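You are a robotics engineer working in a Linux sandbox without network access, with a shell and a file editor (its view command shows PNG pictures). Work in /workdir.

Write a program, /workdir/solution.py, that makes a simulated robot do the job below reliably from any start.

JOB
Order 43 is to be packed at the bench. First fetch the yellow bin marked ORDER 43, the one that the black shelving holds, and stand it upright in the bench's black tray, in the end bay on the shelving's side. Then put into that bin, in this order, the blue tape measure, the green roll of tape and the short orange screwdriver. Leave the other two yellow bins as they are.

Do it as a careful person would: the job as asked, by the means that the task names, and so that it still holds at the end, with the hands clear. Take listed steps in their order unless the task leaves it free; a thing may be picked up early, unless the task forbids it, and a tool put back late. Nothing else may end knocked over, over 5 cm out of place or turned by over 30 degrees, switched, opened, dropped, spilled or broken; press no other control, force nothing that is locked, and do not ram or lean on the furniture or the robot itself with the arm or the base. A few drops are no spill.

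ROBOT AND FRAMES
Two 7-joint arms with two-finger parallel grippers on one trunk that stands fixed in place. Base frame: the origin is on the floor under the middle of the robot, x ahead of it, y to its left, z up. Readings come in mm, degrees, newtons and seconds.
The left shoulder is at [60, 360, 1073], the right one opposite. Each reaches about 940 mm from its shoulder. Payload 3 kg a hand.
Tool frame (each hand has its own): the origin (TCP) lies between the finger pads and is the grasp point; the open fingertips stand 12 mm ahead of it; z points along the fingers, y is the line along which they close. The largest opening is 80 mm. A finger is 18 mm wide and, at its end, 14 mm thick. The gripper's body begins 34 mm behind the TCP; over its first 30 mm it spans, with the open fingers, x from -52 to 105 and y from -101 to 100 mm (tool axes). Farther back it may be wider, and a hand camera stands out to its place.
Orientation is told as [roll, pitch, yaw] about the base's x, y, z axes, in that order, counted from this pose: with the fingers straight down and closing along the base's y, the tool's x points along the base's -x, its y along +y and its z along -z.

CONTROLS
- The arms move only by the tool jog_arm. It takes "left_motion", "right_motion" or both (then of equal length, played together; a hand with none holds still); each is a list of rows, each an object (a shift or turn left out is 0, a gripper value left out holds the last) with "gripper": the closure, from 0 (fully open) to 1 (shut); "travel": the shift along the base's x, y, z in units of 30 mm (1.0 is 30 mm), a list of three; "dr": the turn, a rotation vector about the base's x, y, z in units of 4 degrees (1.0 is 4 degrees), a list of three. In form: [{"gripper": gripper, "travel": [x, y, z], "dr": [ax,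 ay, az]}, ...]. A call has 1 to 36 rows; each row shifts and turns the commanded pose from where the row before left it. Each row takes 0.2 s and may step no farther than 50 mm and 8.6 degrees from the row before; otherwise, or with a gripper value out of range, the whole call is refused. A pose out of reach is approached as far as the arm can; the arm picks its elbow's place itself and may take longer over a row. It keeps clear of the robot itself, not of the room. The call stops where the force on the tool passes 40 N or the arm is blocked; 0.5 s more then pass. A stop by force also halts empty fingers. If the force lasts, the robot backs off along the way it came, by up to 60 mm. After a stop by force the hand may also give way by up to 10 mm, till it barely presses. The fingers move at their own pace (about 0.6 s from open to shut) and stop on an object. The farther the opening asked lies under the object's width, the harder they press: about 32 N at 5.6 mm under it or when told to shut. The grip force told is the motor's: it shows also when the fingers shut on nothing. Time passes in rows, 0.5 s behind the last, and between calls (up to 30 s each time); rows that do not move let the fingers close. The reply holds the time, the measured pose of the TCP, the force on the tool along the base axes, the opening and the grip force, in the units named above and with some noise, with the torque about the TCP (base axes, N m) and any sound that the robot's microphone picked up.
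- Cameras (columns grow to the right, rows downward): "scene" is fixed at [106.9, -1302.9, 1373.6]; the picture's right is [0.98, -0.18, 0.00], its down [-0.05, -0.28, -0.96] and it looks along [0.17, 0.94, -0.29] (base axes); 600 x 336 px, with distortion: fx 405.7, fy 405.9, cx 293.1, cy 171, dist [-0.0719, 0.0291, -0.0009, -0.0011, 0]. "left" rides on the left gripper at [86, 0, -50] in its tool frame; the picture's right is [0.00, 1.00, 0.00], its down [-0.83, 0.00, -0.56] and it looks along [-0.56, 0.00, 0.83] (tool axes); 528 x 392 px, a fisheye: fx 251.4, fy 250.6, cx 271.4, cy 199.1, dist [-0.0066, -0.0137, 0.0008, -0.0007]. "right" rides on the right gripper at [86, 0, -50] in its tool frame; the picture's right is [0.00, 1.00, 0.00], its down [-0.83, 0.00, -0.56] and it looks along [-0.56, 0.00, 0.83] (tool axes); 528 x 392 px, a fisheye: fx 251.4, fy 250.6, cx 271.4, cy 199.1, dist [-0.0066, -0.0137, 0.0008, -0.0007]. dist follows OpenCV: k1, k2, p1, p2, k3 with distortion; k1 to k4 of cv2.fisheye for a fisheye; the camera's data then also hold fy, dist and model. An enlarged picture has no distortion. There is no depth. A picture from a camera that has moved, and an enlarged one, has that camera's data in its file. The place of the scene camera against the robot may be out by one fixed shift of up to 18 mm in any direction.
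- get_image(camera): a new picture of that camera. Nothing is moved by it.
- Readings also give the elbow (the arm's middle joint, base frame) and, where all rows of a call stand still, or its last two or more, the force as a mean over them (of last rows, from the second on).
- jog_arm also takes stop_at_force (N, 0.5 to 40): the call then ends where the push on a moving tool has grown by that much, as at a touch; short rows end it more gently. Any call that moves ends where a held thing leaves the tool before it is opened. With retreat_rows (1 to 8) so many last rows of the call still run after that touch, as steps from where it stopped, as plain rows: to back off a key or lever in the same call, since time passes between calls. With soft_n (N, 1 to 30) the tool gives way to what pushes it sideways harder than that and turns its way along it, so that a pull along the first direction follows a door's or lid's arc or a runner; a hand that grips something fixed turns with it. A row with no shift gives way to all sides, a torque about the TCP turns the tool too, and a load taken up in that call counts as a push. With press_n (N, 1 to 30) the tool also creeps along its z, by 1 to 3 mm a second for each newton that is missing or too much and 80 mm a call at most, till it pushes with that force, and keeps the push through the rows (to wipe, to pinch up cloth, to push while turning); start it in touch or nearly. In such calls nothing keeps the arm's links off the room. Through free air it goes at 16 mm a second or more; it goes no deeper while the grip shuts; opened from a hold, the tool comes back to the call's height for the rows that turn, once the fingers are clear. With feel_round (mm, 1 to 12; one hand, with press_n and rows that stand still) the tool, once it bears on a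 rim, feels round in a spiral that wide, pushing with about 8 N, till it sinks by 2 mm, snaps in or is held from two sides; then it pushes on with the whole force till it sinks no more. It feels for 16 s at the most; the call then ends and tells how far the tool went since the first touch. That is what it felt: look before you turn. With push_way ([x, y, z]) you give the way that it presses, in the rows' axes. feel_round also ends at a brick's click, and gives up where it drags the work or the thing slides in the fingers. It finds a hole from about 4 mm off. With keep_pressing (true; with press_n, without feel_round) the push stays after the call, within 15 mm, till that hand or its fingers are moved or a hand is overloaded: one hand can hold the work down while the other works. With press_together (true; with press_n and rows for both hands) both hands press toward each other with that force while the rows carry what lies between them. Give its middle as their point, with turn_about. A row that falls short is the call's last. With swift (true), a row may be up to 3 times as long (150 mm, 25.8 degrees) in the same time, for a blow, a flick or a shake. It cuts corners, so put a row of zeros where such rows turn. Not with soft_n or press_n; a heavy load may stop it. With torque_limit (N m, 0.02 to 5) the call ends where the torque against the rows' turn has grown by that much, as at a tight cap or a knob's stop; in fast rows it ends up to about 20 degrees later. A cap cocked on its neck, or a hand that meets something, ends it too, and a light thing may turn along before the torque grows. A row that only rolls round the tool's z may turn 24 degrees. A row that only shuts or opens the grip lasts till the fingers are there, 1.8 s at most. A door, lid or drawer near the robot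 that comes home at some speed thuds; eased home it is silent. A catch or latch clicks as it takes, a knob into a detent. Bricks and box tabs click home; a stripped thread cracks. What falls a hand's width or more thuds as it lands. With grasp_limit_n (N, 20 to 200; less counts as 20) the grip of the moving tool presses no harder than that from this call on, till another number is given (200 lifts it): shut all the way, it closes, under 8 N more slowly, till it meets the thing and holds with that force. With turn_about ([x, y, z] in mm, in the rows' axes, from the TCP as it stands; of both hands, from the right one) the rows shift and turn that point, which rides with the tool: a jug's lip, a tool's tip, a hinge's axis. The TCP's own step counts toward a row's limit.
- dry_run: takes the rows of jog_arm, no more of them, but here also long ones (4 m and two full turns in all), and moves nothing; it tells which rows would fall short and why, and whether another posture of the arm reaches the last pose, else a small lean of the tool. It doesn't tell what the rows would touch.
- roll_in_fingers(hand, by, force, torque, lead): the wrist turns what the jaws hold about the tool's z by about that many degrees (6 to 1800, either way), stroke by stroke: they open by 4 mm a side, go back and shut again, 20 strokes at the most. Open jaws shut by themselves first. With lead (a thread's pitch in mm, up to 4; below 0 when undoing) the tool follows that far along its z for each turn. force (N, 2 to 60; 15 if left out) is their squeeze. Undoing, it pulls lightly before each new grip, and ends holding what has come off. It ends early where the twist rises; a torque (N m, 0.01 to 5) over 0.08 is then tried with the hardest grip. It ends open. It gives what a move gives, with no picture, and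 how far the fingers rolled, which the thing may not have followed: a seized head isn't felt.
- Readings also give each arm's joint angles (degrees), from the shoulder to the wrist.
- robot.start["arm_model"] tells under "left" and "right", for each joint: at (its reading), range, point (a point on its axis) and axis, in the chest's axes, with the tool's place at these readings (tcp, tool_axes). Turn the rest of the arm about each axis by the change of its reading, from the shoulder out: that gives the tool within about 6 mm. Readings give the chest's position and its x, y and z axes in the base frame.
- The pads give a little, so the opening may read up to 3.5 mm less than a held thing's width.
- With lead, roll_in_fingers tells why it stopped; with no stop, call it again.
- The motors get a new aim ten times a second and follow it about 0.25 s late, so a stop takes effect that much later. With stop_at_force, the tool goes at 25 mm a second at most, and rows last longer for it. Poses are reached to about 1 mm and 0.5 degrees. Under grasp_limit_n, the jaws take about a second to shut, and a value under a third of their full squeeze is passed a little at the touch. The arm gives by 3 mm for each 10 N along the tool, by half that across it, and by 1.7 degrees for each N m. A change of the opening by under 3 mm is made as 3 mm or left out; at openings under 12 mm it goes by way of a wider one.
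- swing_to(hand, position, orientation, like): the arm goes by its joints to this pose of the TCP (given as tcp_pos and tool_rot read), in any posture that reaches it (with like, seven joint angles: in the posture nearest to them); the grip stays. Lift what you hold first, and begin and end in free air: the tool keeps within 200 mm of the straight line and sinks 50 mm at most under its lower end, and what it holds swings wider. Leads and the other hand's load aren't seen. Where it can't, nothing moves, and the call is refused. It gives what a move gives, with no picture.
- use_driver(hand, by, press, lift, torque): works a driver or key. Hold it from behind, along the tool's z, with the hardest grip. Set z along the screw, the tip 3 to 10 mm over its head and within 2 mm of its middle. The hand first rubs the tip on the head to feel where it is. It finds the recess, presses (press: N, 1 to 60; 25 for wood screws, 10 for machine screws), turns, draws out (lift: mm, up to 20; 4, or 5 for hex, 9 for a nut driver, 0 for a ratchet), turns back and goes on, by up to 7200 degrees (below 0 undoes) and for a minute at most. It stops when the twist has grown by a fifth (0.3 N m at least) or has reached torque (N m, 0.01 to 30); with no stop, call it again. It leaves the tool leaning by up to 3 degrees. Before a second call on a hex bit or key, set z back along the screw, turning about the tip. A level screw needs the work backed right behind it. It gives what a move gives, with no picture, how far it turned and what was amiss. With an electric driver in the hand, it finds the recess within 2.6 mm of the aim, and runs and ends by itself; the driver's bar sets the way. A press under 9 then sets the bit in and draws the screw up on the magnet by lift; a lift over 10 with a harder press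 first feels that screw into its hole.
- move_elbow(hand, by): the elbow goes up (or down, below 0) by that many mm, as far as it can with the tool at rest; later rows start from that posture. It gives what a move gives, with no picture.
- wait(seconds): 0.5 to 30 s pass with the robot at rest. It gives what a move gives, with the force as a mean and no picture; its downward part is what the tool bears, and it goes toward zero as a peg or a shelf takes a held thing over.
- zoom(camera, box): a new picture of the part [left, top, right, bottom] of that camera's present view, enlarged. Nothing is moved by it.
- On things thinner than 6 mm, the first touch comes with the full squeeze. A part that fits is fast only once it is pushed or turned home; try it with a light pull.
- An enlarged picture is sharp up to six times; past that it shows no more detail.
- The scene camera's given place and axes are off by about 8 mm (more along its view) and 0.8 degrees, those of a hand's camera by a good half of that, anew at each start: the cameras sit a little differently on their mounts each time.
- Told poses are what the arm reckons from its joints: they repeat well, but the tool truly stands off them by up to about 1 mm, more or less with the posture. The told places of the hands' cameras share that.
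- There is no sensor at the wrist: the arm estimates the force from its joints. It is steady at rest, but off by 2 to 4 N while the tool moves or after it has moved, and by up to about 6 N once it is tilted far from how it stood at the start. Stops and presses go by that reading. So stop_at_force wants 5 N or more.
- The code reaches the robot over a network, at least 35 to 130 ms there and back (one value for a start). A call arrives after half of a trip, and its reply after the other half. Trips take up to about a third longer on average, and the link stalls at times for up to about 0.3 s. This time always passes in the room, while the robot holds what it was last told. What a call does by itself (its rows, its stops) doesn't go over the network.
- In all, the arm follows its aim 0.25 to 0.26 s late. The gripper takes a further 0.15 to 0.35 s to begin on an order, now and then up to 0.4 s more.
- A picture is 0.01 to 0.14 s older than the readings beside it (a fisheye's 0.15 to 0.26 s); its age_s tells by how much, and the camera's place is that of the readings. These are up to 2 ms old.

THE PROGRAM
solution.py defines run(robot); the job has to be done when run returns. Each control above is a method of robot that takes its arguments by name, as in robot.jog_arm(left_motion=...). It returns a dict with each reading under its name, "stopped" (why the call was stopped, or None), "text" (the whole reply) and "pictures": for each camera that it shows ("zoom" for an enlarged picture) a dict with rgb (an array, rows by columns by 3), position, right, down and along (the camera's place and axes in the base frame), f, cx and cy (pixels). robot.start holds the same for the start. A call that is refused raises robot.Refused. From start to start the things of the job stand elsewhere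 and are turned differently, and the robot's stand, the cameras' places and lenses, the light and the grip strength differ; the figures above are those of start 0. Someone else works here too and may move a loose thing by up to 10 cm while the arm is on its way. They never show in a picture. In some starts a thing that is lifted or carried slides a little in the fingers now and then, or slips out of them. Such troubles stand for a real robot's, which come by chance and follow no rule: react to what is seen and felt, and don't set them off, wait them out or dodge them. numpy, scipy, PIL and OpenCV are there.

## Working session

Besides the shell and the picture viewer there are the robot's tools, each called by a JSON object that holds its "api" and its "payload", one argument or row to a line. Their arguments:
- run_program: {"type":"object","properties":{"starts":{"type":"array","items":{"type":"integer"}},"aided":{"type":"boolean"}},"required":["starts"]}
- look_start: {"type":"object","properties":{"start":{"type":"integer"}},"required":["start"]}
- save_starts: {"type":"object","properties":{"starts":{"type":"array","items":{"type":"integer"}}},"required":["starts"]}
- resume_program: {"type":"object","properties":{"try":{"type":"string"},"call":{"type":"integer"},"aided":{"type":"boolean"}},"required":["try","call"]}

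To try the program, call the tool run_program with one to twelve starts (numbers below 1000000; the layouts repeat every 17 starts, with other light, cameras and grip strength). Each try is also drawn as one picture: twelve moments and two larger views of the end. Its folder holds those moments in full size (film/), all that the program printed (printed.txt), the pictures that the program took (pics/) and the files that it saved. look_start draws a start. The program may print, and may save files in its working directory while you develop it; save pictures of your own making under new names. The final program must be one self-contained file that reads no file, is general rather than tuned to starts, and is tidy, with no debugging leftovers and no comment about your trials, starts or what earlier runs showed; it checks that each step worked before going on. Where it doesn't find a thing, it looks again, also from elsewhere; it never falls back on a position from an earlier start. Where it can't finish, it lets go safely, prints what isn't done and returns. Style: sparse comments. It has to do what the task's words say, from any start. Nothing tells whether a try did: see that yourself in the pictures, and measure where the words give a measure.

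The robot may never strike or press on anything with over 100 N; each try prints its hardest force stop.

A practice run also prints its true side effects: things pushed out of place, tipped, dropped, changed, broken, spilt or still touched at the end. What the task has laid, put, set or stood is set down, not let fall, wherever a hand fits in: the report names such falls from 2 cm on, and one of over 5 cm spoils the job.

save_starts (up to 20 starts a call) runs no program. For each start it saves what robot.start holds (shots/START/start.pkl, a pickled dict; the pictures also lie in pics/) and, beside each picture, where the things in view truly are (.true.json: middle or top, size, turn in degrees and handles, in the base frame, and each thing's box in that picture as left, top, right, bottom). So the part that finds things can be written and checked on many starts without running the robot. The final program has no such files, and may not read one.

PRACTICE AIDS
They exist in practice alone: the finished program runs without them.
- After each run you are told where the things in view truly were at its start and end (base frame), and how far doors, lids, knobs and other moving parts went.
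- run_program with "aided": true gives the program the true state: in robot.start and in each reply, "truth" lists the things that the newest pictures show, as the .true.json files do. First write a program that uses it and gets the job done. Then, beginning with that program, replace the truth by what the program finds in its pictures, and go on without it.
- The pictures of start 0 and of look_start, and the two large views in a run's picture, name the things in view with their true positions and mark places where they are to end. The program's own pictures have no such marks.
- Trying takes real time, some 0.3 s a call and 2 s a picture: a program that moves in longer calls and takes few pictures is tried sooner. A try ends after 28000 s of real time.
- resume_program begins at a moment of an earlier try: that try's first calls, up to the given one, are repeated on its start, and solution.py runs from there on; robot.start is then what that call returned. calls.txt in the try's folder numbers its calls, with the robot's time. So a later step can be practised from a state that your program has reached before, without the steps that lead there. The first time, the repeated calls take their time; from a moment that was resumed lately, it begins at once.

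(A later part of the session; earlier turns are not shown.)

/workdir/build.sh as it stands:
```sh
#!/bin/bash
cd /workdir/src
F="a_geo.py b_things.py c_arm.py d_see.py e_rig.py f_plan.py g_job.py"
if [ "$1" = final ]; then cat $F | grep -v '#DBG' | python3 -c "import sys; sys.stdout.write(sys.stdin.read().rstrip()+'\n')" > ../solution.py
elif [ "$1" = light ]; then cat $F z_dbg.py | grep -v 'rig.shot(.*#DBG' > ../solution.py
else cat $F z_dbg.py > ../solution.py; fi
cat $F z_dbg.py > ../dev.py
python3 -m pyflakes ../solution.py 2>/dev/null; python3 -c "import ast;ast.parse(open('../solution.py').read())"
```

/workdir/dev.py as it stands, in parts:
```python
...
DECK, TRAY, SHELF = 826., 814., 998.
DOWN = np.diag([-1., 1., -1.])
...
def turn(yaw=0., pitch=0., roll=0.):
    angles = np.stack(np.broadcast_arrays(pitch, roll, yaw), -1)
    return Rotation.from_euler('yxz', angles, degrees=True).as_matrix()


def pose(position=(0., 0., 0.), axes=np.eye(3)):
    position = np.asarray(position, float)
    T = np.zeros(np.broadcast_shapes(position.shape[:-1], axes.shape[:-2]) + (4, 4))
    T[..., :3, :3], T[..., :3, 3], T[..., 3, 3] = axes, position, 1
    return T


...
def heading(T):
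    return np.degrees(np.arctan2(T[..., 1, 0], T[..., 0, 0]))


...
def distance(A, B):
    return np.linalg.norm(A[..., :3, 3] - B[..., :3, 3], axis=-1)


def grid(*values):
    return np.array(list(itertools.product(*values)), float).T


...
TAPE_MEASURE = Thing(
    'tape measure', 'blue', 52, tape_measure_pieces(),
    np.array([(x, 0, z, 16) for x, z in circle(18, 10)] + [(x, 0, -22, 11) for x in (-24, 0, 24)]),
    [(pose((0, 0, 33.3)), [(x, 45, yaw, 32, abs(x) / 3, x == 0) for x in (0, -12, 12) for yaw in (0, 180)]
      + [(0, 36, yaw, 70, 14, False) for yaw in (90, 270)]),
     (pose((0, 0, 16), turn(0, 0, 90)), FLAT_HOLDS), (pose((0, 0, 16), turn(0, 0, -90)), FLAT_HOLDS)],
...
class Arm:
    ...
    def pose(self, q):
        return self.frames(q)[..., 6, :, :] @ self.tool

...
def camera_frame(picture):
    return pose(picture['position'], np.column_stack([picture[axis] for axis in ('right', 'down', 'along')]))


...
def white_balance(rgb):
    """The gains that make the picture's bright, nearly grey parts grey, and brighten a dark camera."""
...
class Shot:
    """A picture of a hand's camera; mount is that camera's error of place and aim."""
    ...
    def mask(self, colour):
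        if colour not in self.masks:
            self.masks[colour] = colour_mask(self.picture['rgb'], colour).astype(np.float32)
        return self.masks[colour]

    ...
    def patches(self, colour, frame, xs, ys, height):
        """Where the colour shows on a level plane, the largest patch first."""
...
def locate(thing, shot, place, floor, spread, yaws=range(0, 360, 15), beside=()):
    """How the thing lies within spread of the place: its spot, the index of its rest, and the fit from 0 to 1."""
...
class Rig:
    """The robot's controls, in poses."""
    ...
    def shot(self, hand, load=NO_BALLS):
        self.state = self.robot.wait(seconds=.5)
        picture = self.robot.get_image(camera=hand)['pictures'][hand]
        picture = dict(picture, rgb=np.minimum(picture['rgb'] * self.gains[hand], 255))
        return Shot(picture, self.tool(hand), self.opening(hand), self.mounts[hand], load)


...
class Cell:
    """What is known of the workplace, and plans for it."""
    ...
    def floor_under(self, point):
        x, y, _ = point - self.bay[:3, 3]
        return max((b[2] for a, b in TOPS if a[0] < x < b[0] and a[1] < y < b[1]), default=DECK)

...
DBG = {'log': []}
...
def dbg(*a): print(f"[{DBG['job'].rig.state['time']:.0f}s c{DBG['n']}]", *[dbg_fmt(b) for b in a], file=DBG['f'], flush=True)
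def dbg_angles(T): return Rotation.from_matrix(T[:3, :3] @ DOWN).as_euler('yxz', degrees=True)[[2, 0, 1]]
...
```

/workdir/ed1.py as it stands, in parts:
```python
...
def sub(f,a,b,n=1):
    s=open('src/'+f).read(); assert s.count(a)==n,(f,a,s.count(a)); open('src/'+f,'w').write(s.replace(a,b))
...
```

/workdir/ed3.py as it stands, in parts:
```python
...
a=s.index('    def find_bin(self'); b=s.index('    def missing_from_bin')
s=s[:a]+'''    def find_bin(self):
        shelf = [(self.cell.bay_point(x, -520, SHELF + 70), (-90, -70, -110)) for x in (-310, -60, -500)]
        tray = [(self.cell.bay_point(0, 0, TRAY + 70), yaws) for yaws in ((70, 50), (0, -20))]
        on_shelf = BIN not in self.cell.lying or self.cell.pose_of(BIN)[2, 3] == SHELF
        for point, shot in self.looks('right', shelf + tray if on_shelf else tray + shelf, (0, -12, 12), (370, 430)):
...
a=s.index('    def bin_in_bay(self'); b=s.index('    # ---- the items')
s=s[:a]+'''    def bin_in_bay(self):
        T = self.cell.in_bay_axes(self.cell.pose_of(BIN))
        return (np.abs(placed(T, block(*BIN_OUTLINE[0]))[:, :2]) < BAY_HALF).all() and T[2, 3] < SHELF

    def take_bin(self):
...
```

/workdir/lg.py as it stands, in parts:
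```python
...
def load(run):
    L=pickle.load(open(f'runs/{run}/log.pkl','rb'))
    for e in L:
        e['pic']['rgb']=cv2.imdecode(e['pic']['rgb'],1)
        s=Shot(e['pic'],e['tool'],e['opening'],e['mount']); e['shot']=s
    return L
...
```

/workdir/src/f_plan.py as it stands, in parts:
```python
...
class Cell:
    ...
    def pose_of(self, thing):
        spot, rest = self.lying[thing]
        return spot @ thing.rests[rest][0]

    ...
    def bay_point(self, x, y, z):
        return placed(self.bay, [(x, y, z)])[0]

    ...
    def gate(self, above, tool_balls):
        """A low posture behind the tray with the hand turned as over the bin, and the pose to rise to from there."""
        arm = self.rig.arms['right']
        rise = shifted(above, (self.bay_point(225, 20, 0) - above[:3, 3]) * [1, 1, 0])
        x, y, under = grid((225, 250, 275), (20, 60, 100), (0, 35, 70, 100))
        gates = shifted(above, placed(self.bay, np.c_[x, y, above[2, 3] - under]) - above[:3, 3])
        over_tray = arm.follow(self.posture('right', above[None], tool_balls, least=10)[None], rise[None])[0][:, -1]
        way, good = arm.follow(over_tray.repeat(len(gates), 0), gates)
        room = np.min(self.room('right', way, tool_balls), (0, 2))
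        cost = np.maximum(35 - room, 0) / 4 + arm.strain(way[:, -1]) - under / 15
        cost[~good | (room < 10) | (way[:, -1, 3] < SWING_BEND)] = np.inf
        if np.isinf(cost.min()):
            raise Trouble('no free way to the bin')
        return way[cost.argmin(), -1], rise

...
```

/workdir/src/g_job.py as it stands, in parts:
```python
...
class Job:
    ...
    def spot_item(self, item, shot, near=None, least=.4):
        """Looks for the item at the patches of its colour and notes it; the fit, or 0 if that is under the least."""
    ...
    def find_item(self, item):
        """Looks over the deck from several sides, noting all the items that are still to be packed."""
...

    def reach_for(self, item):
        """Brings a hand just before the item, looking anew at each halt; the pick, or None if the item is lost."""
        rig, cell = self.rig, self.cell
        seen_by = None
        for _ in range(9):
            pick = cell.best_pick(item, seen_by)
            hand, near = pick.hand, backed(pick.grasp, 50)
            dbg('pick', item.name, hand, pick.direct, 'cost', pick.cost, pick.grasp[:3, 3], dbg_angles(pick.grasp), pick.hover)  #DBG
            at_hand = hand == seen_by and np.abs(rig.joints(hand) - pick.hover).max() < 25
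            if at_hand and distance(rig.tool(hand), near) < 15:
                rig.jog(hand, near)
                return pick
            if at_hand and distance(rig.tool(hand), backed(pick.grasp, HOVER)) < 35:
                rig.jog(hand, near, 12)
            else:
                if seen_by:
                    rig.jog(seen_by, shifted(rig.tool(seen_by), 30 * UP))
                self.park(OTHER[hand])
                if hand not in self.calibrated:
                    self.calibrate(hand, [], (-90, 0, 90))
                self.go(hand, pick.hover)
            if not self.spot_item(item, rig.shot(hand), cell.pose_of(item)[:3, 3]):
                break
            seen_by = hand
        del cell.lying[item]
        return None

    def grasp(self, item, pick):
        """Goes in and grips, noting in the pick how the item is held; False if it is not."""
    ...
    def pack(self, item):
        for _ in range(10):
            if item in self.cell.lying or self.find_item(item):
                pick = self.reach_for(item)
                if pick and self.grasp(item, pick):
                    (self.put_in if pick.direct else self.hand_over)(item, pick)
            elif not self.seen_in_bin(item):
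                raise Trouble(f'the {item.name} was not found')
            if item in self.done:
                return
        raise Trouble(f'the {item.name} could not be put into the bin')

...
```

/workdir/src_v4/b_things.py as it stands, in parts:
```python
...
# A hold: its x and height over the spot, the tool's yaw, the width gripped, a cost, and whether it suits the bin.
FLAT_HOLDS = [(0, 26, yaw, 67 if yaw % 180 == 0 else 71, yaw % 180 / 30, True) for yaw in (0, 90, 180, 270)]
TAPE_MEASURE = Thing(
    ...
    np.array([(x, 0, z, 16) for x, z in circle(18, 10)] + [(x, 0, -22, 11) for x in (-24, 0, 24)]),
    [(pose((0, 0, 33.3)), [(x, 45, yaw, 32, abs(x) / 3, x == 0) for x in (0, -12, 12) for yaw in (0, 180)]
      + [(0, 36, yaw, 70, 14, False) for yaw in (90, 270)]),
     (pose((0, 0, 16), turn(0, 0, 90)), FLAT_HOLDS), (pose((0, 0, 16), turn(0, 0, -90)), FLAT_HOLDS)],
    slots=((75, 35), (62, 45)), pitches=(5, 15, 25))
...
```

View /workdir/pics/a.png

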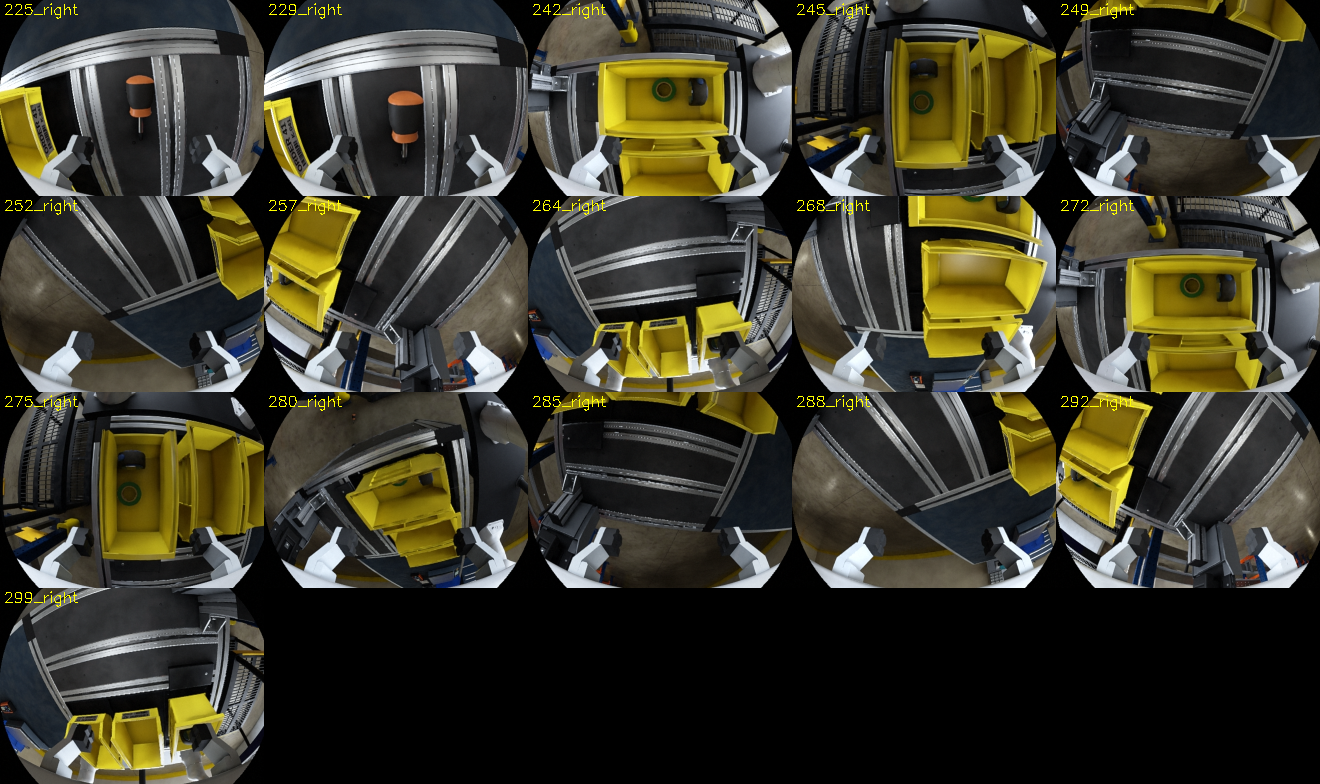

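```bash
cd /workdir; cp solution.py final_v1.py; cat > solution.py <<'E'
def run(robot):
    print(robot.start['text'][:200])
    for cam in ('right', 'scene'):
        r = robot.get_image(camera=cam)
        print([t for t in r['truth'] if t['name'] in ('tape measure',)])
E
cat > slips.py <<'E'
import glob,re,numpy as np
rows=[]
for f in sorted(glob.glob('runs/0[0-9][0-9]_*/dbg.txt')):
    if int(f[5:8])<13: continue
    L=open(f).read().split('\n'); item=None; bay=None
    for i,l in enumerate(L):
        m=re.search(r'\] bay \[\s*([-\d.]+)\s+([-\d.]+)',l)
        if m: bay=np.array([float(m[1]),float(m[2])])
        m=re.search(r'\] pick (tape measure|roll of tape|screwdriver)',l)
        if m: item=m[1]
        m=re.search(r'LOST \[\s*([-\d.]+)\s+([-\d.]+)\s+([-\d.]+)',l)
        if m:
            p=np.array(list(map(float,m.groups()))); q=None
            for k in L[i+1:]:
                if re.search(r'in bin '+item+r' [1-9]',k): q='bin'; break
                m=re.search(r'seen '+item+r' \[\s*([-\d.]+)\s+([-\d.]+).*rest (\d) fit ([\d.]+).*?(tilt \d+)?$',k)
                if m and float(m[4])>.4: q=(float(m[1]),float(m[2]),m[3],m[5]); break
            rows.append((item,f[5:-8],p,bay,q))
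for it in ('tape measure','roll of tape','screwdriver'):
    print(it)
    for _,f,p,bay,q in sorted([r for r in rows if r[0]==it],key=lambda r:r[2][2]):
        if p[2]<905 and isinstance(q,tuple) and np.hypot(q[0]-p[0],q[1]-p[1])<50: continue
        print('  ',f,np.round(p[:2]-bay),round(p[2]), (np.round(np.array(q[:2])-p[:2]),q[2:]) if isinstance(q,tuple) else q)
    print('  total',sum(r[0]==it for r in rows))
E
python3 slips.py
```

```text
tape measure
   025_start220 [270. 150.] 909 (array([ 9., -8.]), ('0', 'tilt 1'))
   025_start245 [281. 123.] 911 (array([ 0., -1.]), ('0', 'tilt 1'))
   024_start233 [350. 230.] 913 (array([0., 2.]), ('0', 'tilt 1'))
   023_start222 [414. 111.] 914 (array([-3.,  1.]), ('0', 'tilt 1'))
   017_start13 [280.  96.] 918 (array([4., 2.]), ('0', 'tilt 1'))
   023_start215 [296. 110.] 918 (array([-1.,  2.]), ('0', 'tilt 1'))
   024_start229 [368. 250.] 918 (array([ 3., -9.]), ('0', 'tilt 1'))
   024_start229 [343. 197.] 919 (array([12.,  6.]), ('0', 'tilt 1'))
   025_start245 [275.  99.] 928 (array([ 6., 29.]), ('0', 'tilt 1'))
   024_start229 [275.  99.] 933 (array([4., 3.]), ('0', 'tilt 1'))
   022_start203 [300. 160.] 937 (array([23.,  2.]), ('0', 'tilt 1'))
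   033_start250 [260.  94.] 951 (array([113., 212.]), ('0', 'tilt 1'))
   033_start250 [274. 144.] 951 (array([-29., -49.]), ('1', 'tilt 74'))
   023_start220 [259. 102.] 953 (array([39., 48.]), ('1', 'tilt 90'))
   022_start201 [320. 298.] 960 (array([-20.,  -2.]), ('0', 'tilt 1'))
   023_start215 [265.  65.] 971 (array([ 69., -19.]), ('2', 'tilt 90'))
   023_start213 [270.  73.] 992 (array([ -8., -45.]), ('2', 'tilt 67'))
   017_start1 [235.  22.] 1025 (array([35., 20.]), ('1', 'tilt 104'))
   023_start222 [171.  -3.] 1118 (array([-51.,  45.]), ('2', 'tilt 90'))
  total 22
roll of tape
   023_start215 [248. 180.] 939 (array([-34., -63.]), ('0', 'tilt 0'))
   017_start16 [271. 109.] 957 (array([ 1., 23.]), ('0', 'tilt 0'))
   033_start252 [239.  42.] 971 (array([58., 55.]), ('0', 'tilt 0'))
   024_start231 [229.  27.] 984 (array([ 48., -10.]), ('0', 'tilt 180'))
  total 15
screwdriver
   025_start229 [320. 334.] 880 (array([ -7., -54.]), ('0', 'tilt 22'))
   023_start219 [436. 202.] 888 (array([-31.,  54.]), ('0', 'tilt 0'))
   021_start111 [298. 405.] 897 (array([-61., -71.]), ('0', 'tilt 100'))
   033_start258 [292. 141.] 906 (array([-60.,  77.]), ('0', 'tilt 78'))
   033_start252 [276. 102.] 912 (array([-39.,  67.]), ('0', 'tilt 166'))
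   023_start215 [381. 301.] 913 (array([-1., 15.]), ('0', 'tilt 22'))
   025_start245 [275. 100.] 921 (array([46., 90.]), ('0', 'tilt 154'))
   025_start220 [269. 129.] 922 (array([ 36., 102.]), ('0', 'tilt 154'))
   017_start13 [283. 310.] 934 (array([-26., -17.]), ('0', 'tilt 78'))
   022_start205 [254. 144.] 936 (array([ 73., 117.]), ('0', 'tilt 154'))
   025_start220 [222.  20.] 1019 None
  total 19
```

{"api": "resume_program", "payload": {
  "try": "039_start5100",
  "call": 199,
  "aided": true
}}

```text
start 5100: the program ran to its end; ended at 357 s after 2 calls; force stops 0; side effects: stubby screwdriver on the floor; picture: runs/040_start5100/film.png
truly, at the start (base frame, mm): parts bin middle [170.0, -783.0, 1061.0], turned -179.0 degrees; right tray bay top [483.0, -256.0, 814.0], turned -90.0 degrees; tape measure middle [889.0, -117.0, 859.0], turned 85.0 degrees; yellow bin top [170.0, -769.0, 1002.0], turned -179.0 degrees; insulating tape middle [837.0, 17.0, 835.0], turned -8.0 degrees; stubby screwdriver middle [721.0, 172.0, 842.0], turned -127.0 degrees
truly, at the end (base frame, mm): parts bin middle [483.0, -256.0, 877.0], turned 90.0 degrees; right tray bay top [483.0, -256.0, 814.0], turned -90.0 degrees; tape measure middle [409.0, -275.0, 851.0], turned -90.0 degrees; yellow bin top [497.0, -256.0, 818.0], turned 90.0 degrees; insulating tape middle [492.0, -280.0, 827.0], turned -131.0 degrees; stubby screwdriver middle [718.0, -548.0, 35.0], turned -72.0 degrees; clamp lever middle [880.0, -358.0, 930.0], turned to 0.0 degrees (shut 0.0, open 75.0); parts bin middle [469.0, -84.0, 877.0], turned -89.0 degrees; rugged tablet middle [914.0, -298.0, 1021.0], turned -90.0 degrees; tablet holder middle [924.0, -299.0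, 912.0], slid to -0.0 (shut 0.0, open 60.0); parts bin middle [470.0, 83.0, 877.0], turned -90.0 degrees
truly, parts that move: clamp lever turns from 0 (shut) to 75 (open) degrees: 0 at the start, 0 to 0 on the way, 0 at the end; tablet holder slides from 0 (shut) to 60 (open) mm: -0 at the start, -0 to -0 on the way, -0 at the end; tare key slides from 0 (shut) to 2 (open) mm: -0 at the start, -0 to -0 on the way, -0 at the end
time: 356.2
left_tcp_pos: [330.0, 450.5, 1299.5]
left_tool_rot: [0.0, 0.1, 0.0]
left_wrist_force: [1.5, 0.4, 1.1]
left_moment: [-0.06, 0.18, 0.03]
left_grip_width: 79.6
left_grasp_force: 0.0
left_join
[{'name': 'tape measure', 'centre': [409.0, -275.0, 851.0], 'size': [72.0, 32.0, 67.0], 'yaw': -90.0, 'tilt': 1, 'foot_top_z': [818.0, 885.0]}]
[{'name': 'tape measure', 'centre': [409.0, -275.0, 851.0], 'size': [72.0, 32.0, 67.0], 'yaw': -90.0, 'tilt': 1, 'foot_top_z': [818.0, 885.0]}]
```

{"api": "resume_program", "payload": {
  "try": "039_start5103",
  "call": 93,
  "aided": true
}}

```text
start 5103: the program ran to its end; ended at 155 s after 2 calls; force stops 0; side effects: none; picture: runs/041_start5103/film.png
truly, at the start (base frame, mm): parts bin middle [120.0, -833.0, 1061.0], turned -179.0 degrees; right tray bay top [433.0, -306.0, 814.0], turned -90.0 degrees; tape measure middle [812.0, 28.0, 859.0], turned 2.0 degrees; insulating tape middle [803.0, -66.0, 835.0], turned 115.0 degrees; stubby screwdriver middle [864.0, 145.0, 842.0], turned -135.0 degrees
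truly, at the end (base frame, mm): parts bin middle [433.0, -304.0, 877.0], turned 90.0 degrees; right tray bay top [433.0, -306.0, 814.0], turned -90.0 degrees; tape measure middle [806.0, -104.0, 860.0], turned 14.0 degrees; yellow bin top [446.0, -304.0, 818.0], turned 90.0 degrees; insulating tape middle [816.0, -35.0, 835.0], turned 132.0 degrees; stubby screwdriver middle [864.0, 145.0, 842.0], turned -135.0 degrees; tablet holder middle [874.0, -348.0, 912.0], slid to -0.0 (shut 0.0, open 60.0); rugged tablet middle [864.0, -348.0, 1021.0], turned -90.0 degrees; clamp lever middle [830.0, -408.0, 930.0], turned to 0.0 degrees (shut 0.0, open 75.0); parts bin middle [419.0, -134.0, 877.0], turned -89.0 degrees; parts bin middle [420.0, 33.0, 877.0], turned -90.0 degrees; tare key middle [272.0, 550.0, 869.0], slid to -0.0 (shut 0.0, open 2.0)
truly, parts that move: tare key slides from 0 (shut) to 2 (open) mm: -0 at the start, -0 to -0 on the way, -0 at the end; clamp lever turns from 0 (shut) to 75 (open) degrees: 0 at the start, 0 to 0 on the way, 0 at the end; tablet holder slides from 0 (shut) to 60 (open) mm: -0 at the start, -0 to -0 on the way, -0 at the end
taken
[{'name': 'tape measure', 'centre': [806.0, -104.0, 860.0], 'size': [72.0, 32.0, 67.0], 'yaw': 14.0, 'tilt': 103, 'foot_top_z': [817.0, 903.0]}]
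[{'name': 'tape measure', 'centre': [806.0, -104.0, 860.0], 'size': [72.0, 32.0, 67.0], 'yaw': 14.0, 'tilt': 103, 'foot_top_z': [817.0, 903.0]}]
```

```bash
cd /workdir; for s in 248 251 254 256; do grep -E '\] (gate|above)' runs/033_start$s/dbg.txt | tail -2 | cut -c1-120; n=$(grep -E '\] above' runs/033_start$s/dbg.txt | tail -1 | sed 's/.* c\([0-9]*\)\].*/\1/'); sed -n "$((n-5)),$((n+7))p" runs/033_start$s/calls.txt | awk '{printf "%s %s %s|", $1,$2,substr($4,1,3)}'; echo; done; sed -n 1,30p src/z_dbg.py | head -14; cat t21.py | head -40
```

```text
[241s c135] gate [275.  100.  920.5] [ 18.1  33.8   0.4  92.5 -24.4  63.2 -59.3]
[246s c137] above [ 16.3 -26.5   0.7 153.5 -24.3  61.8 -60.5]
132 232.8 jog|133 236.8 jog|134 238.6 jog|135 240.8 jog|136 242.7 swi|137 246.1 jog|138 247.2 wai|139 247.2 get|140 249.1 jog|141 254.7 jog|142 256.5 jog|143 258.2 jog|144 259.6 jog|
[318s c183] gate [275.  100.  912.4] [ 23.6  38.6  -0.5  85.6 -24.4  68.1 -55.3]
[324s c185] above [ 21.1 -17.1   1.1 146.1 -25.6  63.4 -53.8]
180 309.6 jog|181 313.6 jog|182 315.6 jog|183 317.7 jog|184 319.6 swi|185 323.5 jog|186 324.6 wai|187 324.7 get|188 326.5 jog|189 332.1 jog|190 334.0 jog|191 335.2 jog|192 336.5 jog|
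[318s c187] gate [275.  100.  920.5] [ 21.6  46.8  -0.4  70.1 -21.5  72.9 -60.3]
[324s c189] above [ 17.7 -10.9   1.  138.6 -24.   62.2 -57.9]
184 310.3 jog|185 314.3 jog|186 316.3 jog|187 318.5 jog|188 320.6 swi|189 323.9 jog|190 325.0 wai|191 325.1 get|192 327.7 jog|193 333.5 jog|194 335.2 jog|195 336.8 jog|196 338.4 jog|
[263s c149] gate [275.  100.  898.6] [ 22.5  49.6  -0.9  68.8 -23.4  73.  -58.7]
[273s c153] above [ 18.1  -8.2   1.5 139.3 -26.9  60.4 -54.4]
148 261.1 jog|149 263.4 jog|150 265.5 swi|151 267.6 swi|152 269.6 swi|153 272.8 jog|154 273.9 wai|155 274.0 get|156 275.9 jog|157 280.9 jog|158 283.1 jog|159 284.4 jog|160 285.8 jog|


import pickle, time
np.set_printoptions(precision=1, suppress=True, linewidth=220)
DBG = {'log': []}
TRUE_NAMES = {'bin': 'parts bin', 'tape measure': 'tape measure', 'roll of tape': 'insulating tape', 'screwdriver': 'stubby screwdriver'}
def dbg_fmt(a):
    if isinstance(a, (float, np.floating)): return f'{a:.2f}'
    if isinstance(a, (list, tuple)): return '(' + ' '.join(dbg_fmt(b) for b in a) + ')'
    return str(a)
def dbg(*a): print(f"[{DBG['job'].rig.state['time']:.0f}s c{DBG['n']}]", *[dbg_fmt(b) for b in a], file=DBG['f'], flush=True)
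def dbg_angles(T): return Rotation.from_matrix(T[:3, :3] @ DOWN).as_euler('yxz', degrees=True)[[2, 0, 1]]
def dbg_start(job):
    DBG.update(job=job, n=0, truth={}, log=[], t0=time.process_time(), f=open('dbg.txt', 'w'))
from t2 import *
def plan(job,it):
    rig,cell=job.rig,job.cell; o=''
    for k in range(3):
        p=cell.best_pick(it); o+=f" [{p.hand[0]} {'D' if p.direct else 'relay'}]"
        job.park(OTHER[p.hand]); job.go(p.hand,p.hover); setq(rig,p.hand,rig.arms[p.hand].follow(p.hover[None],shifted(backed(p.grasp,15),25*UP)[None])[0][0,-1]); job.trace.clear(); load=balls_at(p.held,it.balls)
        z0=p.grasp[2,3]; arm=rig.arms[p.hand]
        def top(goal,balls):
            w=np.vstack([rig.joints(p.hand),cell.way(p.hand,goal,balls)]); d=np.vstack([np.linspace(a,b,12) for a,b in zip(w,w[1:])]); b=balls_at(arm.pose(d),load); return (b[...,2]-b[...,3]).min(-1).max()-DECK, len(w)-1
        balls=np.vstack([hand_balls(p.width),load])
        if p.direct:
            del cell.lying[it]; above,goal,touch=cell.drop(it,p,it.slots[0][0])
            gate,rise=cell.gate(above,balls); G=np.linalg.inv(cell.bay)@arm.pose(gate)
            o+=f" gate {G[:2,3].round()} under {above[2,3]-G[2,3]:.0f} room {np.min(cell.room('right',gate,balls)):.0f} top %.0f legs %d"%top(gate,balls)+f" q {gate.round().astype(int).tolist()}"
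            job.travel('right',gate,load); return o
        g,hover,spot=cell.handover(it,p); rest=cell.lying.pop(it)[1]; o+=" top %.0f legs %d"%top(hover,balls); job.travel(p.hand,hover,load); cell.lying[it]=spot,rest
    return o+' NOT DIRECT'
if __name__=='__main__':
  for n in map(int,sys.argv[1:]):
    job=setup(n)
    for it in ITEMS:
        try: o=plan(job,it)
        except Trouble as e: o=' TROUBLE '+str(e); job.cell.lying.pop(it,None)
        print(n,it.name[:4],o,flush=True)
```

```bash
cd /workdir; ./build.sh light; cat > t27.py <<'E'
import sys,json,glob,cv2,numpy as np,importlib
import dev as M
from dev import *
def shot_of(d,name):
    hand=name.split('_')[1]
    pic=json.load(open(f'{d}/pics/{name}.json')); p0=cv2.imread(f'{d}/pics/000_{hand}.png')[...,::-1]
    rgb=np.minimum(cv2.imread(f'{d}/pics/{name}.png')[...,::-1]*white_balance(p0),255)
    pic['rgb']=rgb
    cam=pose((86,0,-50),np.array([[0,1,0],[-.83,0,-.56],[-.56,0,.83]]).T)
    return Shot(pic,camera_frame(pic)@np.linalg.inv(cam),80,np.zeros(6))
if __name__=='__main__':
  T=TAPE_MEASURE
  for spins in ([],[103],[103,-90]):
    T.rests[3:]=[(pose((0,0,34),turn(0,s)),[]) for s in spins]
    print(spins)
    for d,names in (('runs/039_start5103','101_right 104_right 109_right 117_right 077_right'),('runs/039_start5106','120_right 123_right 127_right 150_left 157_right 075_right')):
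      for n in names.split():
        sh=shot_of(d,n); cell=Cell(None); cell.bay=pose((433,-306,0))
        pl=sh.patches(T.colour,cell.bay,np.arange(-160,540,3),np.arange(-115,680,3),DECK+25)
        f=[locate(T,sh,p,cell.floor_under(p),30) for p in pl[:4]]
        s,r,fit=max(f,key=lambda r:r[2],default=(pose(),0,0))
        print('  ',n,len(pl),s[:3,3].round(),round(heading(s)),r,round(fit,2),dbg_angles(s@pose(axes=DOWN)).round())
E
export OMP_NUM_THREADS=1 OPENBLAS_NUM_THREADS=1; python3 t27.py; python3 - <<'E'
import cv2,numpy as np
from t27 import *
ims=[]
for d,n,c in (('5103','109_right',(300,165)),('5103','117_right',(270,170)),('5106','120_right',(270,150)),('5106','127_right',(250,160)),('5106','150_left',(270,190)),('5106','157_right',(215,205))):
    sh=shot_of('runs/039_start'+d,n); a=np.uint8(np.clip(sh.picture['rgb']*1.5,0,255))[...,::-1]; m=np.uint8(sh.mask('blue')*255)
    x,y=c; r=75 if n not in('109_right','120_right') else 50
    cr=lambda im:cv2.resize(im[y-r:y+r,x-r:x+r],(230,230),interpolation=cv2.INTER_CUBIC)
    ims.append(np.vstack([cr(a),cv2.cvtColor(cr(m),cv2.COLOR_GRAY2BGR)]))
cv2.imwrite('pics/a.png',np.hstack(ims))
E
```

```text
[]
   101_right 1 [ 807. -107.  826.] 17 0 0.49 [17.  0.  0.]
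   104_right 1 [ 806. -100.  826.] 17 0 0.36 [17.  0.  0.]
   109_right 2 [ 801. -112.  826.] 17 0 0.55 [17.  0.  0.]
   117_right 1 [ 724. -244.  826.] 63 0 0.0 [63.  0.  0.]
   077_right 1 [809.  29. 819.] 3 0 0.8 [ 3. -1.  1.]
   120_right 1 [684. -83. 826.] 72 0 0.54 [72.  0.  0.]
   123_right 1 [ 620. -172.  826.] 75 1 0.0 [75.  0.  0.]
   127_right 1 [ 693. -101.  836.] 71 0 0.54 [72. 30. -3.]
   150_left 3 [685. -84. 826.] -108 0 0.56 [-108.    0.    0.]Traceback (most recent call last):
  File "/workdir/t27.py", line 18, in <module>
    sh=shot_of(d,n); cell=Cell(None); cell.bay=pose((433,-306,0))
  File "/workdir/t27.py", line 6, in shot_of
    pic=json.load(open(f'{d}/pics/{name}.json')); p0=cv2.imread(f'{d}/pics/000_{hand}.png')[...,::-1]
                  ~~~~^^^^^^^^^^^^^^^^^^^^^^^^^
FileNotFoundError: [Errno 2] No such file or directory: 'runs/039_start5106/pics/157_right.json'
Traceback (most recent call last):
  File "<stdin>", line 5, in <module>
  File "/workdir/t27.py", line 6, in shot_of
    pic=json.load(open(f'{d}/pics/{name}.json')); p0=cv2.imread(f'{d}/pics/000_{hand}.png')[...,::-1]
                  ~~~~^^^^^^^^^^^^^^^^^^^^^^^^^
FileNotFoundError: [Errno 2] No such file or directory: 'runs/039_start5106/pics/157_right.json'
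```

View /workdir/pics/a.png

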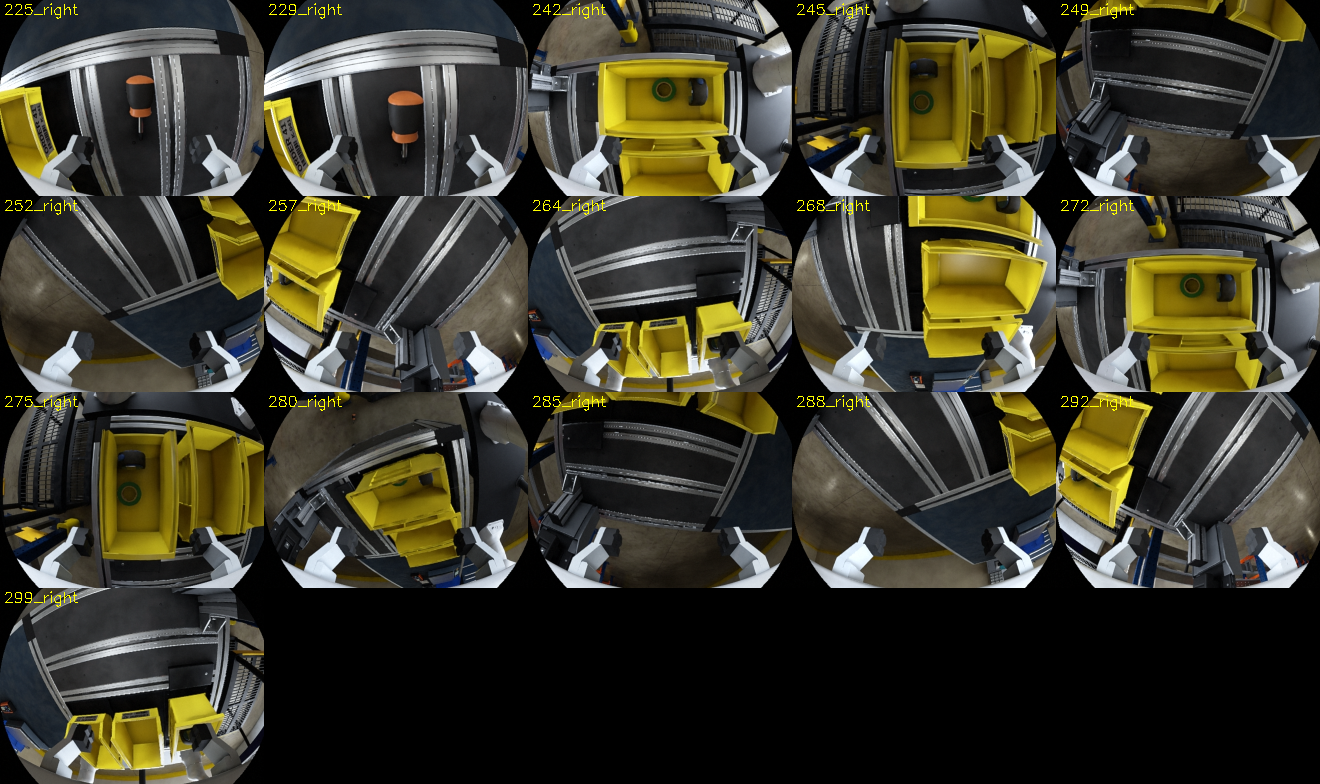

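```bash
cd /workdir; export OMP_NUM_THREADS=1 OPENBLAS_NUM_THREADS=1; sed -i 's/157_right/157_left/; s/for spins in (\[\],\[103\],\[103,-90\])/for spins in ([103,-90],)/' t27.py; python3 t27.py; python3 - <<'E'
import cv2,numpy as np
from t27 import *
ims=[]
for d,n,c in (('5103','109_right',(360,172)),('5103','117_right',(270,175)),('5106','120_right',(260,150)),('5106','127_right',(250,160)),('5106','150_left',(270,190)),('5106','157_left',(215,205))):
    sh=shot_of('runs/039_start'+d,n); a=np.uint8(np.clip(sh.picture['rgb']*1.5,0,255))[...,::-1]; m=np.uint8(sh.mask('blue')*255)
    x,y=c; r=75 if n not in('109_right','120_right') else 50
    cr=lambda im:cv2.resize(im[y-r:y+r,x-r:x+r],(230,230),interpolation=cv2.INTER_CUBIC)
    ims.append(np.vstack([cr(a),cv2.cvtColor(cr(m),cv2.COLOR_GRAY2BGR)]))
cv2.imwrite('pics/a.png',np.hstack(ims))
E
```

```text
[103, -90]
   101_right 1 [ 803. -108.  826.] 18 3 0.67 [18.  0.  0.]
   104_right 1 [ 804. -100.  826.] 18 3 0.67 [18.  0.  0.]
   109_right 2 [ 800. -112.  826.] -163 3 0.7 [-163.    0.    0.]
   117_right 1 [ 707. -231.  826.] -120 3 0.0 [-120.    0.    0.]
   077_right 1 [802.  28. 826.] -178 4 0.73 [-178.    0.    0.]
   120_right 1 [683. -84. 826.] -107 3 0.85 [-107.    0.    0.]
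   123_right 1 [692. -86. 826.] -107 3 0.68 [-107.    0.    0.]
   127_right 1 [697. -87. 831.] -108 3 0.67 [-108.   -8.    2.]
   150_left 3 [686. -80. 826.] -108 3 0.82 [-108.    0.    0.]
   157_left 2 [697. -73. 826.] -108 3 0.79 [-108.    0.    0.]
   075_right 1 [ 645. -191.  835.] 21 4 0.73 [20.  5.  4.]
```

View /workdir/pics/a.png

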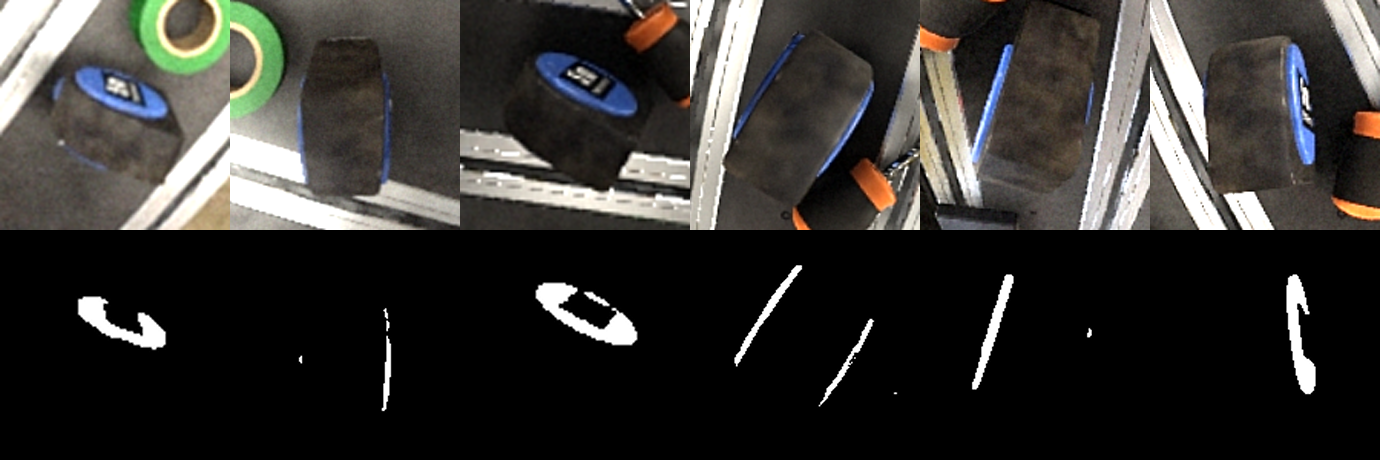

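```bash
cd /workdir; python3 - <<'E'
from ed1 import sub
sub('b_things.py',"""FLAT_HOLDS = [(0, 26,""","""EDGE_HOLDS = ([(x, 45, yaw, 32, abs(x) / 3, x == 0) for x in (0, -12, 12) for yaw in (0, 180)]
              + [(0, 36, yaw, 70, 14, False) for yaw in (90, 270)])
FLAT_HOLDS = [(0, 26,""")
sub('b_things.py',"""    [(pose((0, 0, 33.3)), [(x, 45, yaw, 32, abs(x) / 3, x == 0) for x in (0, -12, 12) for yaw in (0, 180)]
      + [(0, 36, yaw, 70, 14, False) for yaw in (90, 270)]),
""","""    [(pose((0, 0, 33.3)), EDGE_HOLDS), (pose((0, 0, 34), turn(0, 103)), EDGE_HOLDS),
""")
sub('g_job.py',"def reach_for(self, item):","def reach_for(self, item, looking):")
sub('g_job.py','''"""Brings a hand just before the item, looking anew at each halt; the pick, or None if the item is lost."""''','''"""Brings a hand just before the item, if looking with a picture at each halt; the pick, or None."""''')
sub('g_job.py',"            if not self.spot_item(item, rig.shot(hand), cell.pose_of(item)[:3, 3]):","            if looking and not self.spot_item(item, rig.shot(hand), cell.pose_of(item)[:3, 3]):")
sub('g_job.py',"""        for _ in range(10):
            if item in self.cell.lying or self.find_item(item):
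                pick = self.reach_for(item)
                if pick and self.grasp(item, pick):
                    (self.put_in""","""        missed_at = None
        for _ in range(10):
            if item in self.cell.lying or self.find_item(item):
                # If it still lies where it was just missed, it shows too little from above: go by the side view.
                seen_at = self.cell.pose_of(item)
                looking = missed_at is None or distance(seen_at, missed_at) > 15
                dbg('looking', looking)  #DBG
                pick = self.reach_for(item, looking)
                gripped = pick is not None and self.grasp(item, pick)
                missed_at = seen_at if looking and not gripped else None
                if gripped:
                    (self.put_in""")
sub('f_plan.py',"self.bay_point(225, 20, 0)","self.bay_point(220, 60, 0)")
sub('f_plan.py',"grid((225, 250, 275), (20, 60, 100), (0, 35, 70, 100))","grid((225, 250, 275), (60, 90, 120), (0, 35, 70, 100))")
E
./build.sh light; export OMP_NUM_THREADS=1 OPENBLAS_NUM_THREADS=1; diff <(tail -25 runs/029_start244/solution.py) /dev/null | head -30; (python3 t21.py 0 1 2 3 4 5 6 7 8 & python3 t21.py 9 10 11 12 13 14 15 16; wait) | sed 's/ q \[.*//' | awk '{ $2=substr($2,1,1); print }' | sed 's/\[[rl] relay\] top [0-9]* legs [0-9]//; s/\[r D\]//' | sort -n | paste - - - | cut -c1-220; grep -n 'rests\[' src/*.py | cut -c1-150
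```

```text
1,8d0
< import numpy as np
< def run(robot):
<     r = robot.wait(seconds=.5)
<     print({k: r[k] for k in r if k.startswith('right_')})
<     for cam in ('right', 'scene'):
<         r = robot.get_image(camera=cam)
<         print([t for t in r['truth'] if 'bin' in t['name']])
<     robot.zoom(camera='scene', box=[180, 60, 420, 260])
0 r  gate [275. 120.] under 100 room 52 top 54 legs 2	0 s   gate [275. 120.] under 100 room 52 top 54 legs 3	0 t   gate [275. 120.] under 100 room 54 top 54 legs 3
1 r  gate [275. 120.] under 100 room 41 top 54 legs 2	1 s  gate [275. 120.] under 100 room 52 top 54 legs 3	1 t   gate [275. 120.] under 100 room 43 top 79 legs 4
2 r   gate [275. 90.] under 100 room 44 top 54 legs 2	2 s   gate [275. 120.] under 100 room 53 top 55 legs 2	2 t  gate [275. 120.] under 100 room 54 top 54 legs 2
3 r  gate [275. 90.] under 100 room 44 top 54 legs 1	3 s   gate [275. 120.] under 100 room 53 top 55 legs 2	3 t  gate [275. 120.] under 100 room 54 top 119 legs 3
4 r  gate [275. 90.] under 100 room 44 top 54 legs 4	4 s   gate [275. 90.] under 100 room 45 top 54 legs 2	4 t  gate [275. 90.] under 100 room 39 top 54 legs 2
5 r   gate [275. 90.] under 100 room 44 top 79 legs 3	5 s  gate [275. 90.] under 100 room 46 top 54 legs 1	5 t  gate [275. 90.] under 100 room 46 top 107 legs 4
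6 r  gate [275. 90.] under 100 room 44 top 54 legs 2	6 s  gate [275. 90.] under 100 room 46 top 54 legs 2	6 t  gate [275. 90.] under 100 room 46 top 54 legs 1
7 r  gate [275. 120.] under 100 room 52 top 54 legs 1	7 s   gate [275. 90.] under 100 room 43 top 54 legs 1	7 t  gate [275. 120.] under 100 room 54 top 54 legs 1
8 r  gate [275. 90.] under 100 room 44 top 54 legs 2	8 s   gate [275. 120.] under 100 room 52 top 54 legs 3	8 t  gate [275. 120.] under 100 room 54 top 54 legs 3
9 r  gate [275. 90.] under 100 room 44 top 80 legs 2	9 s   gate [275. 120.] under 100 room 52 top 54 legs 3	9 t   gate [275. 120.] under 100 room 54 top 79 legs 2
10 r  gate [275. 90.] under 100 room 44 top 54 legs 2	10 s   gate [275. 120.] under 100 room 53 top 54 legs 1	10 t  gate [275. 120.] under 100 room 54 top 80 legs 2
11 r  gate [275. 90.] under 100 room 44 top 54 legs 1	11 s   gate [275. 120.] under 100 room 52 top 54 legs 1	11 t  gate [275. 120.] under 100 room 54 top 54 legs 2
12 r  gate [275. 90.] under 100 room 45 top 54 legs 2	12 s  gate [275. 120.] under 100 room 53 top 54 legs 1	12 t   gate [275. 120.] under 100 room 54 top 54 legs 3
13 r   gate [275. 120.] under 100 room 52 top 54 legs 2	13 s   gate [275. 120.] under 100 room 53 top 54 legs 1	13 t  gate [275. 120.] under 100 room 54 top 54 legs 1
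14 r  gate [275. 90.] under 100 room 44 top 79 legs 4	14 s  gate [275. 120.] under 100 room 53 top 55 legs 2	14 t  gate [275. 90.] under 100 room 45 top 80 legs 3
15 r  gate [275. 90.] under 100 room 45 top 54 legs 1	15 s   gate [275. 120.] under 100 room 52 top 54 legs 1	15 t  gate [275. 90.] under 100 room 46 top 54 legs 1
16 r   gate [275. 120.] under 100 room 52 top 54 legs 2	16 s   gate [275. 120.] under 100 room 53 top 54 legs 1	16 t   gate [275. 120.] under 100 room 54 top 54 legs 3
src/d_see.py:173:    size, middle = (240, floor + 75) if thing.colour == 'yellow' else (128, floor + thing.rests[0][0][2, 3])
src/d_see.py:177:        return spot_at(x, floor) @ thing.rests[rest][0], thing.pieces
src/f_plan.py:30:        return spot @ thing.rests[rest][0]
src/f_plan.py:150:        T, holds = self.pose_of(item), np.array(item.rests[rest][1], float)
```

{"api": "save_starts", "payload": {
  "starts": [5103,5106]
}}

```text
shots/5103: start.pkl, pics/000_scene.true.json, pics/000_right.true.json, pics/000_left.true.json
shots/5106: start.pkl, pics/000_scene.true.json, pics/000_right.true.json, pics/000_left.true.json
```

```bash
cd /workdir; cat > resume_tail.py <<'E'

_init = Rig.__init__
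def _resumed(self, robot):
    robot.start = pickle.load(open('/workdir/shots/START/start.pkl', 'rb'))
    _init(self, robot)
    self.state = robot.wait(seconds=.5)
Rig.__init__ = _resumed
E
./build.sh; sed 's/START/5103/' resume_tail.py >> solution.py; export OMP_NUM_THREADS=1 OPENBLAS_NUM_THREADS=1; (python3 reg.py dev 024 025 033 > reg_new.txt 2>&1 &)
```

```text
(no output)
```

{"api": "resume_program", "payload": {
  "try": "039_start5103",
  "call": 73,
  "aided": true
}}

```text
start 5103: the program ran to its end; ended at 236 s after 79 calls; force stops 22, the hardest at 57 N; side effects: none; picture: runs/043_start5103/film.png
truly, at the start (base frame, mm): parts bin middle [120.0, -833.0, 1061.0], turned -179.0 degrees; right tray bay top [433.0, -306.0, 814.0], turned -90.0 degrees; tape measure middle [812.0, 28.0, 859.0], turned 2.0 degrees; insulating tape middle [803.0, -66.0, 835.0], turned 115.0 degrees; stubby screwdriver middle [864.0, 145.0, 842.0], turned -135.0 degrees
truly, at the end (base frame, mm): parts bin middle [433.0, -304.0, 877.0], turned 90.0 degrees; right tray bay top [433.0, -306.0, 814.0], turned -90.0 degrees; tape measure middle [806.0, -104.0, 860.0], turned 14.0 degrees; yellow bin top [446.0, -304.0, 818.0], turned 90.0 degrees; insulating tape middle [816.0, -35.0, 835.0], turned 132.0 degrees; stubby screwdriver middle [864.0, 145.0, 842.0], turned -135.0 degrees
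truly, parts that move: tare key slides from 0 (shut) to 2 (open) mm: -0 at the start, -0 to -0 on the way, -0 at the end; clamp lever turns from 0 (shut) to 75 (open) degrees: 0 at the start, 0 to 0 on the way, 0 at the end; tablet holder slides from 0 (shut) to 60 (open) mm: -0 at the start, -0 to -0 on the way, -0 at the end
Trouble: the bin was not found.
Traceback (most recent call last):
  File "solution.py", line 1307, in run
    job.work()
    ~~~~~~~~^^
  File "solution.py", line 1293, in work
    self.find_bin()
    ~~~~~~~~~~~~~^^
  File "solution.py", line 1017, in find_bin
    raise Trouble('the bin was not found')
<run_path>.Trouble: the bin was not found
Trouble: the bin was not found.
Traceback (most recent call last):
  File "solution.py", line 1307, in run
    job.work()
    ~~~~~~~~^^
  File "solution.py", line 1293, in work
    self.find_bin()
    ~~~~~~~~~~~~~^^
  File "solution.py", line 1017, in find_bin
    raise Trouble('the bin was not found')
<run_path>.Trouble: the bin was not found
Trouble: the bin was not found.
Traceback (most recent call last):
  File "solution.py", line 1307, in run
    job.work()
    ~~~~~~~~^^
  File "solution.py", line 1293, in work
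    self.find_bin()
    ~~~~~~~~~~~~~^^
  File "solution.py", line 1017, in find_bin
    raise Trouble('the bin was not found')
<run_path>.Trouble: the bin was not found
Not in place: bin, tape measure, roll of tape, screwdriver.
```

```bash
cd /workdir; head -20 runs/043_start5103/dbg.txt | cut -c1-200
```

```text
[133s c6] pair [ 425.9 -220.3  814. ] 2.64 0.92
[149s c18] mount right [ 3.1 -3.7 -7.2  0.1  0.  -0.7] 0.90
[149s c18] bay [ 446.4 -475.     0. ] (([ 450.  -305.7  814. ] 1.06) ([ 415.9 -133.2  814. ] 2.16))
[155s c21] >> swing_to stopped (right hand): the force on the tool passed its limit at 40 N (the readings are from after the stop); the commanded pose is
[156s c22] >> swing_to stopped (right hand): the force on the tool passed its limit at 45 N (the readings are from after the stop); the commanded pose is
[157s c23] >> swing_to stopped (right hand): the force on the tool passed its limit at 44 N (the readings are from after the stop); the commanded pose is
[158s c24] >> swing_to stopped (right hand): the force on the tool passed its limit at 42 N (the readings are from after the stop); the commanded pose is
[160s c25] >> swing_to stopped (right hand): the force on the tool passed its limit at 40 N (the readings are from after the stop); the commanded pose is
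[161s c26] >> swing_to stopped (right hand): the force on the tool passed its limit at 40 N (the readings are from after the stop); the commanded pose is
[167s c30] seen bin [387.1  41.  814. ] 177.0 rest 0 fit 0.54 err [-45.9 345. ] -3.0 tilt 0
[173s c34] seen bin [ 974.1 -899.7  814. ] -33.7 rest 0 fit 0.00 err [ 541.1 -595.7] 146.3 tilt 0
[179s c38] seen bin [1292.2 -762.8  826. ] -28.7 rest 0 fit 0.00 err [ 859.2 -458.8] 151.3 tilt 0
[186s c42] >> swing_to stopped (right hand): the force on the tool passed its limit at 40 N (the readings are from after the stop); the commanded pose is
[187s c43] >> swing_to stopped (right hand): the force on the tool passed its limit at 41 N (the readings are from after the stop); the commanded pose is
[188s c44] >> swing_to stopped (right hand): the force on the tool passed its limit at 40 N (the readings are from after the stop); the commanded pose is
[190s c45] >> swing_to stopped (right hand): the force on the tool passed its limit at 42 N (the readings are from after the stop); the commanded pose is
[191s c46] >> swing_to stopped (right hand): the force on the tool passed its limit at 40 N (the readings are from after the stop); the commanded pose is
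[192s c47] >> swing_to stopped (right hand): the force on the tool passed its limit at 40 N (the readings are from after the stop); the commanded pose is
[193s c48] >> swing_to stopped (right hand): the force on the tool passed its limit at 40 N (the readings are from after the stop); the commanded pose is
[194s c49] >> swing_to stopped (right hand): the force on the tool passed its limit at 40 N (the readings are from after the stop); the commanded pose is
```

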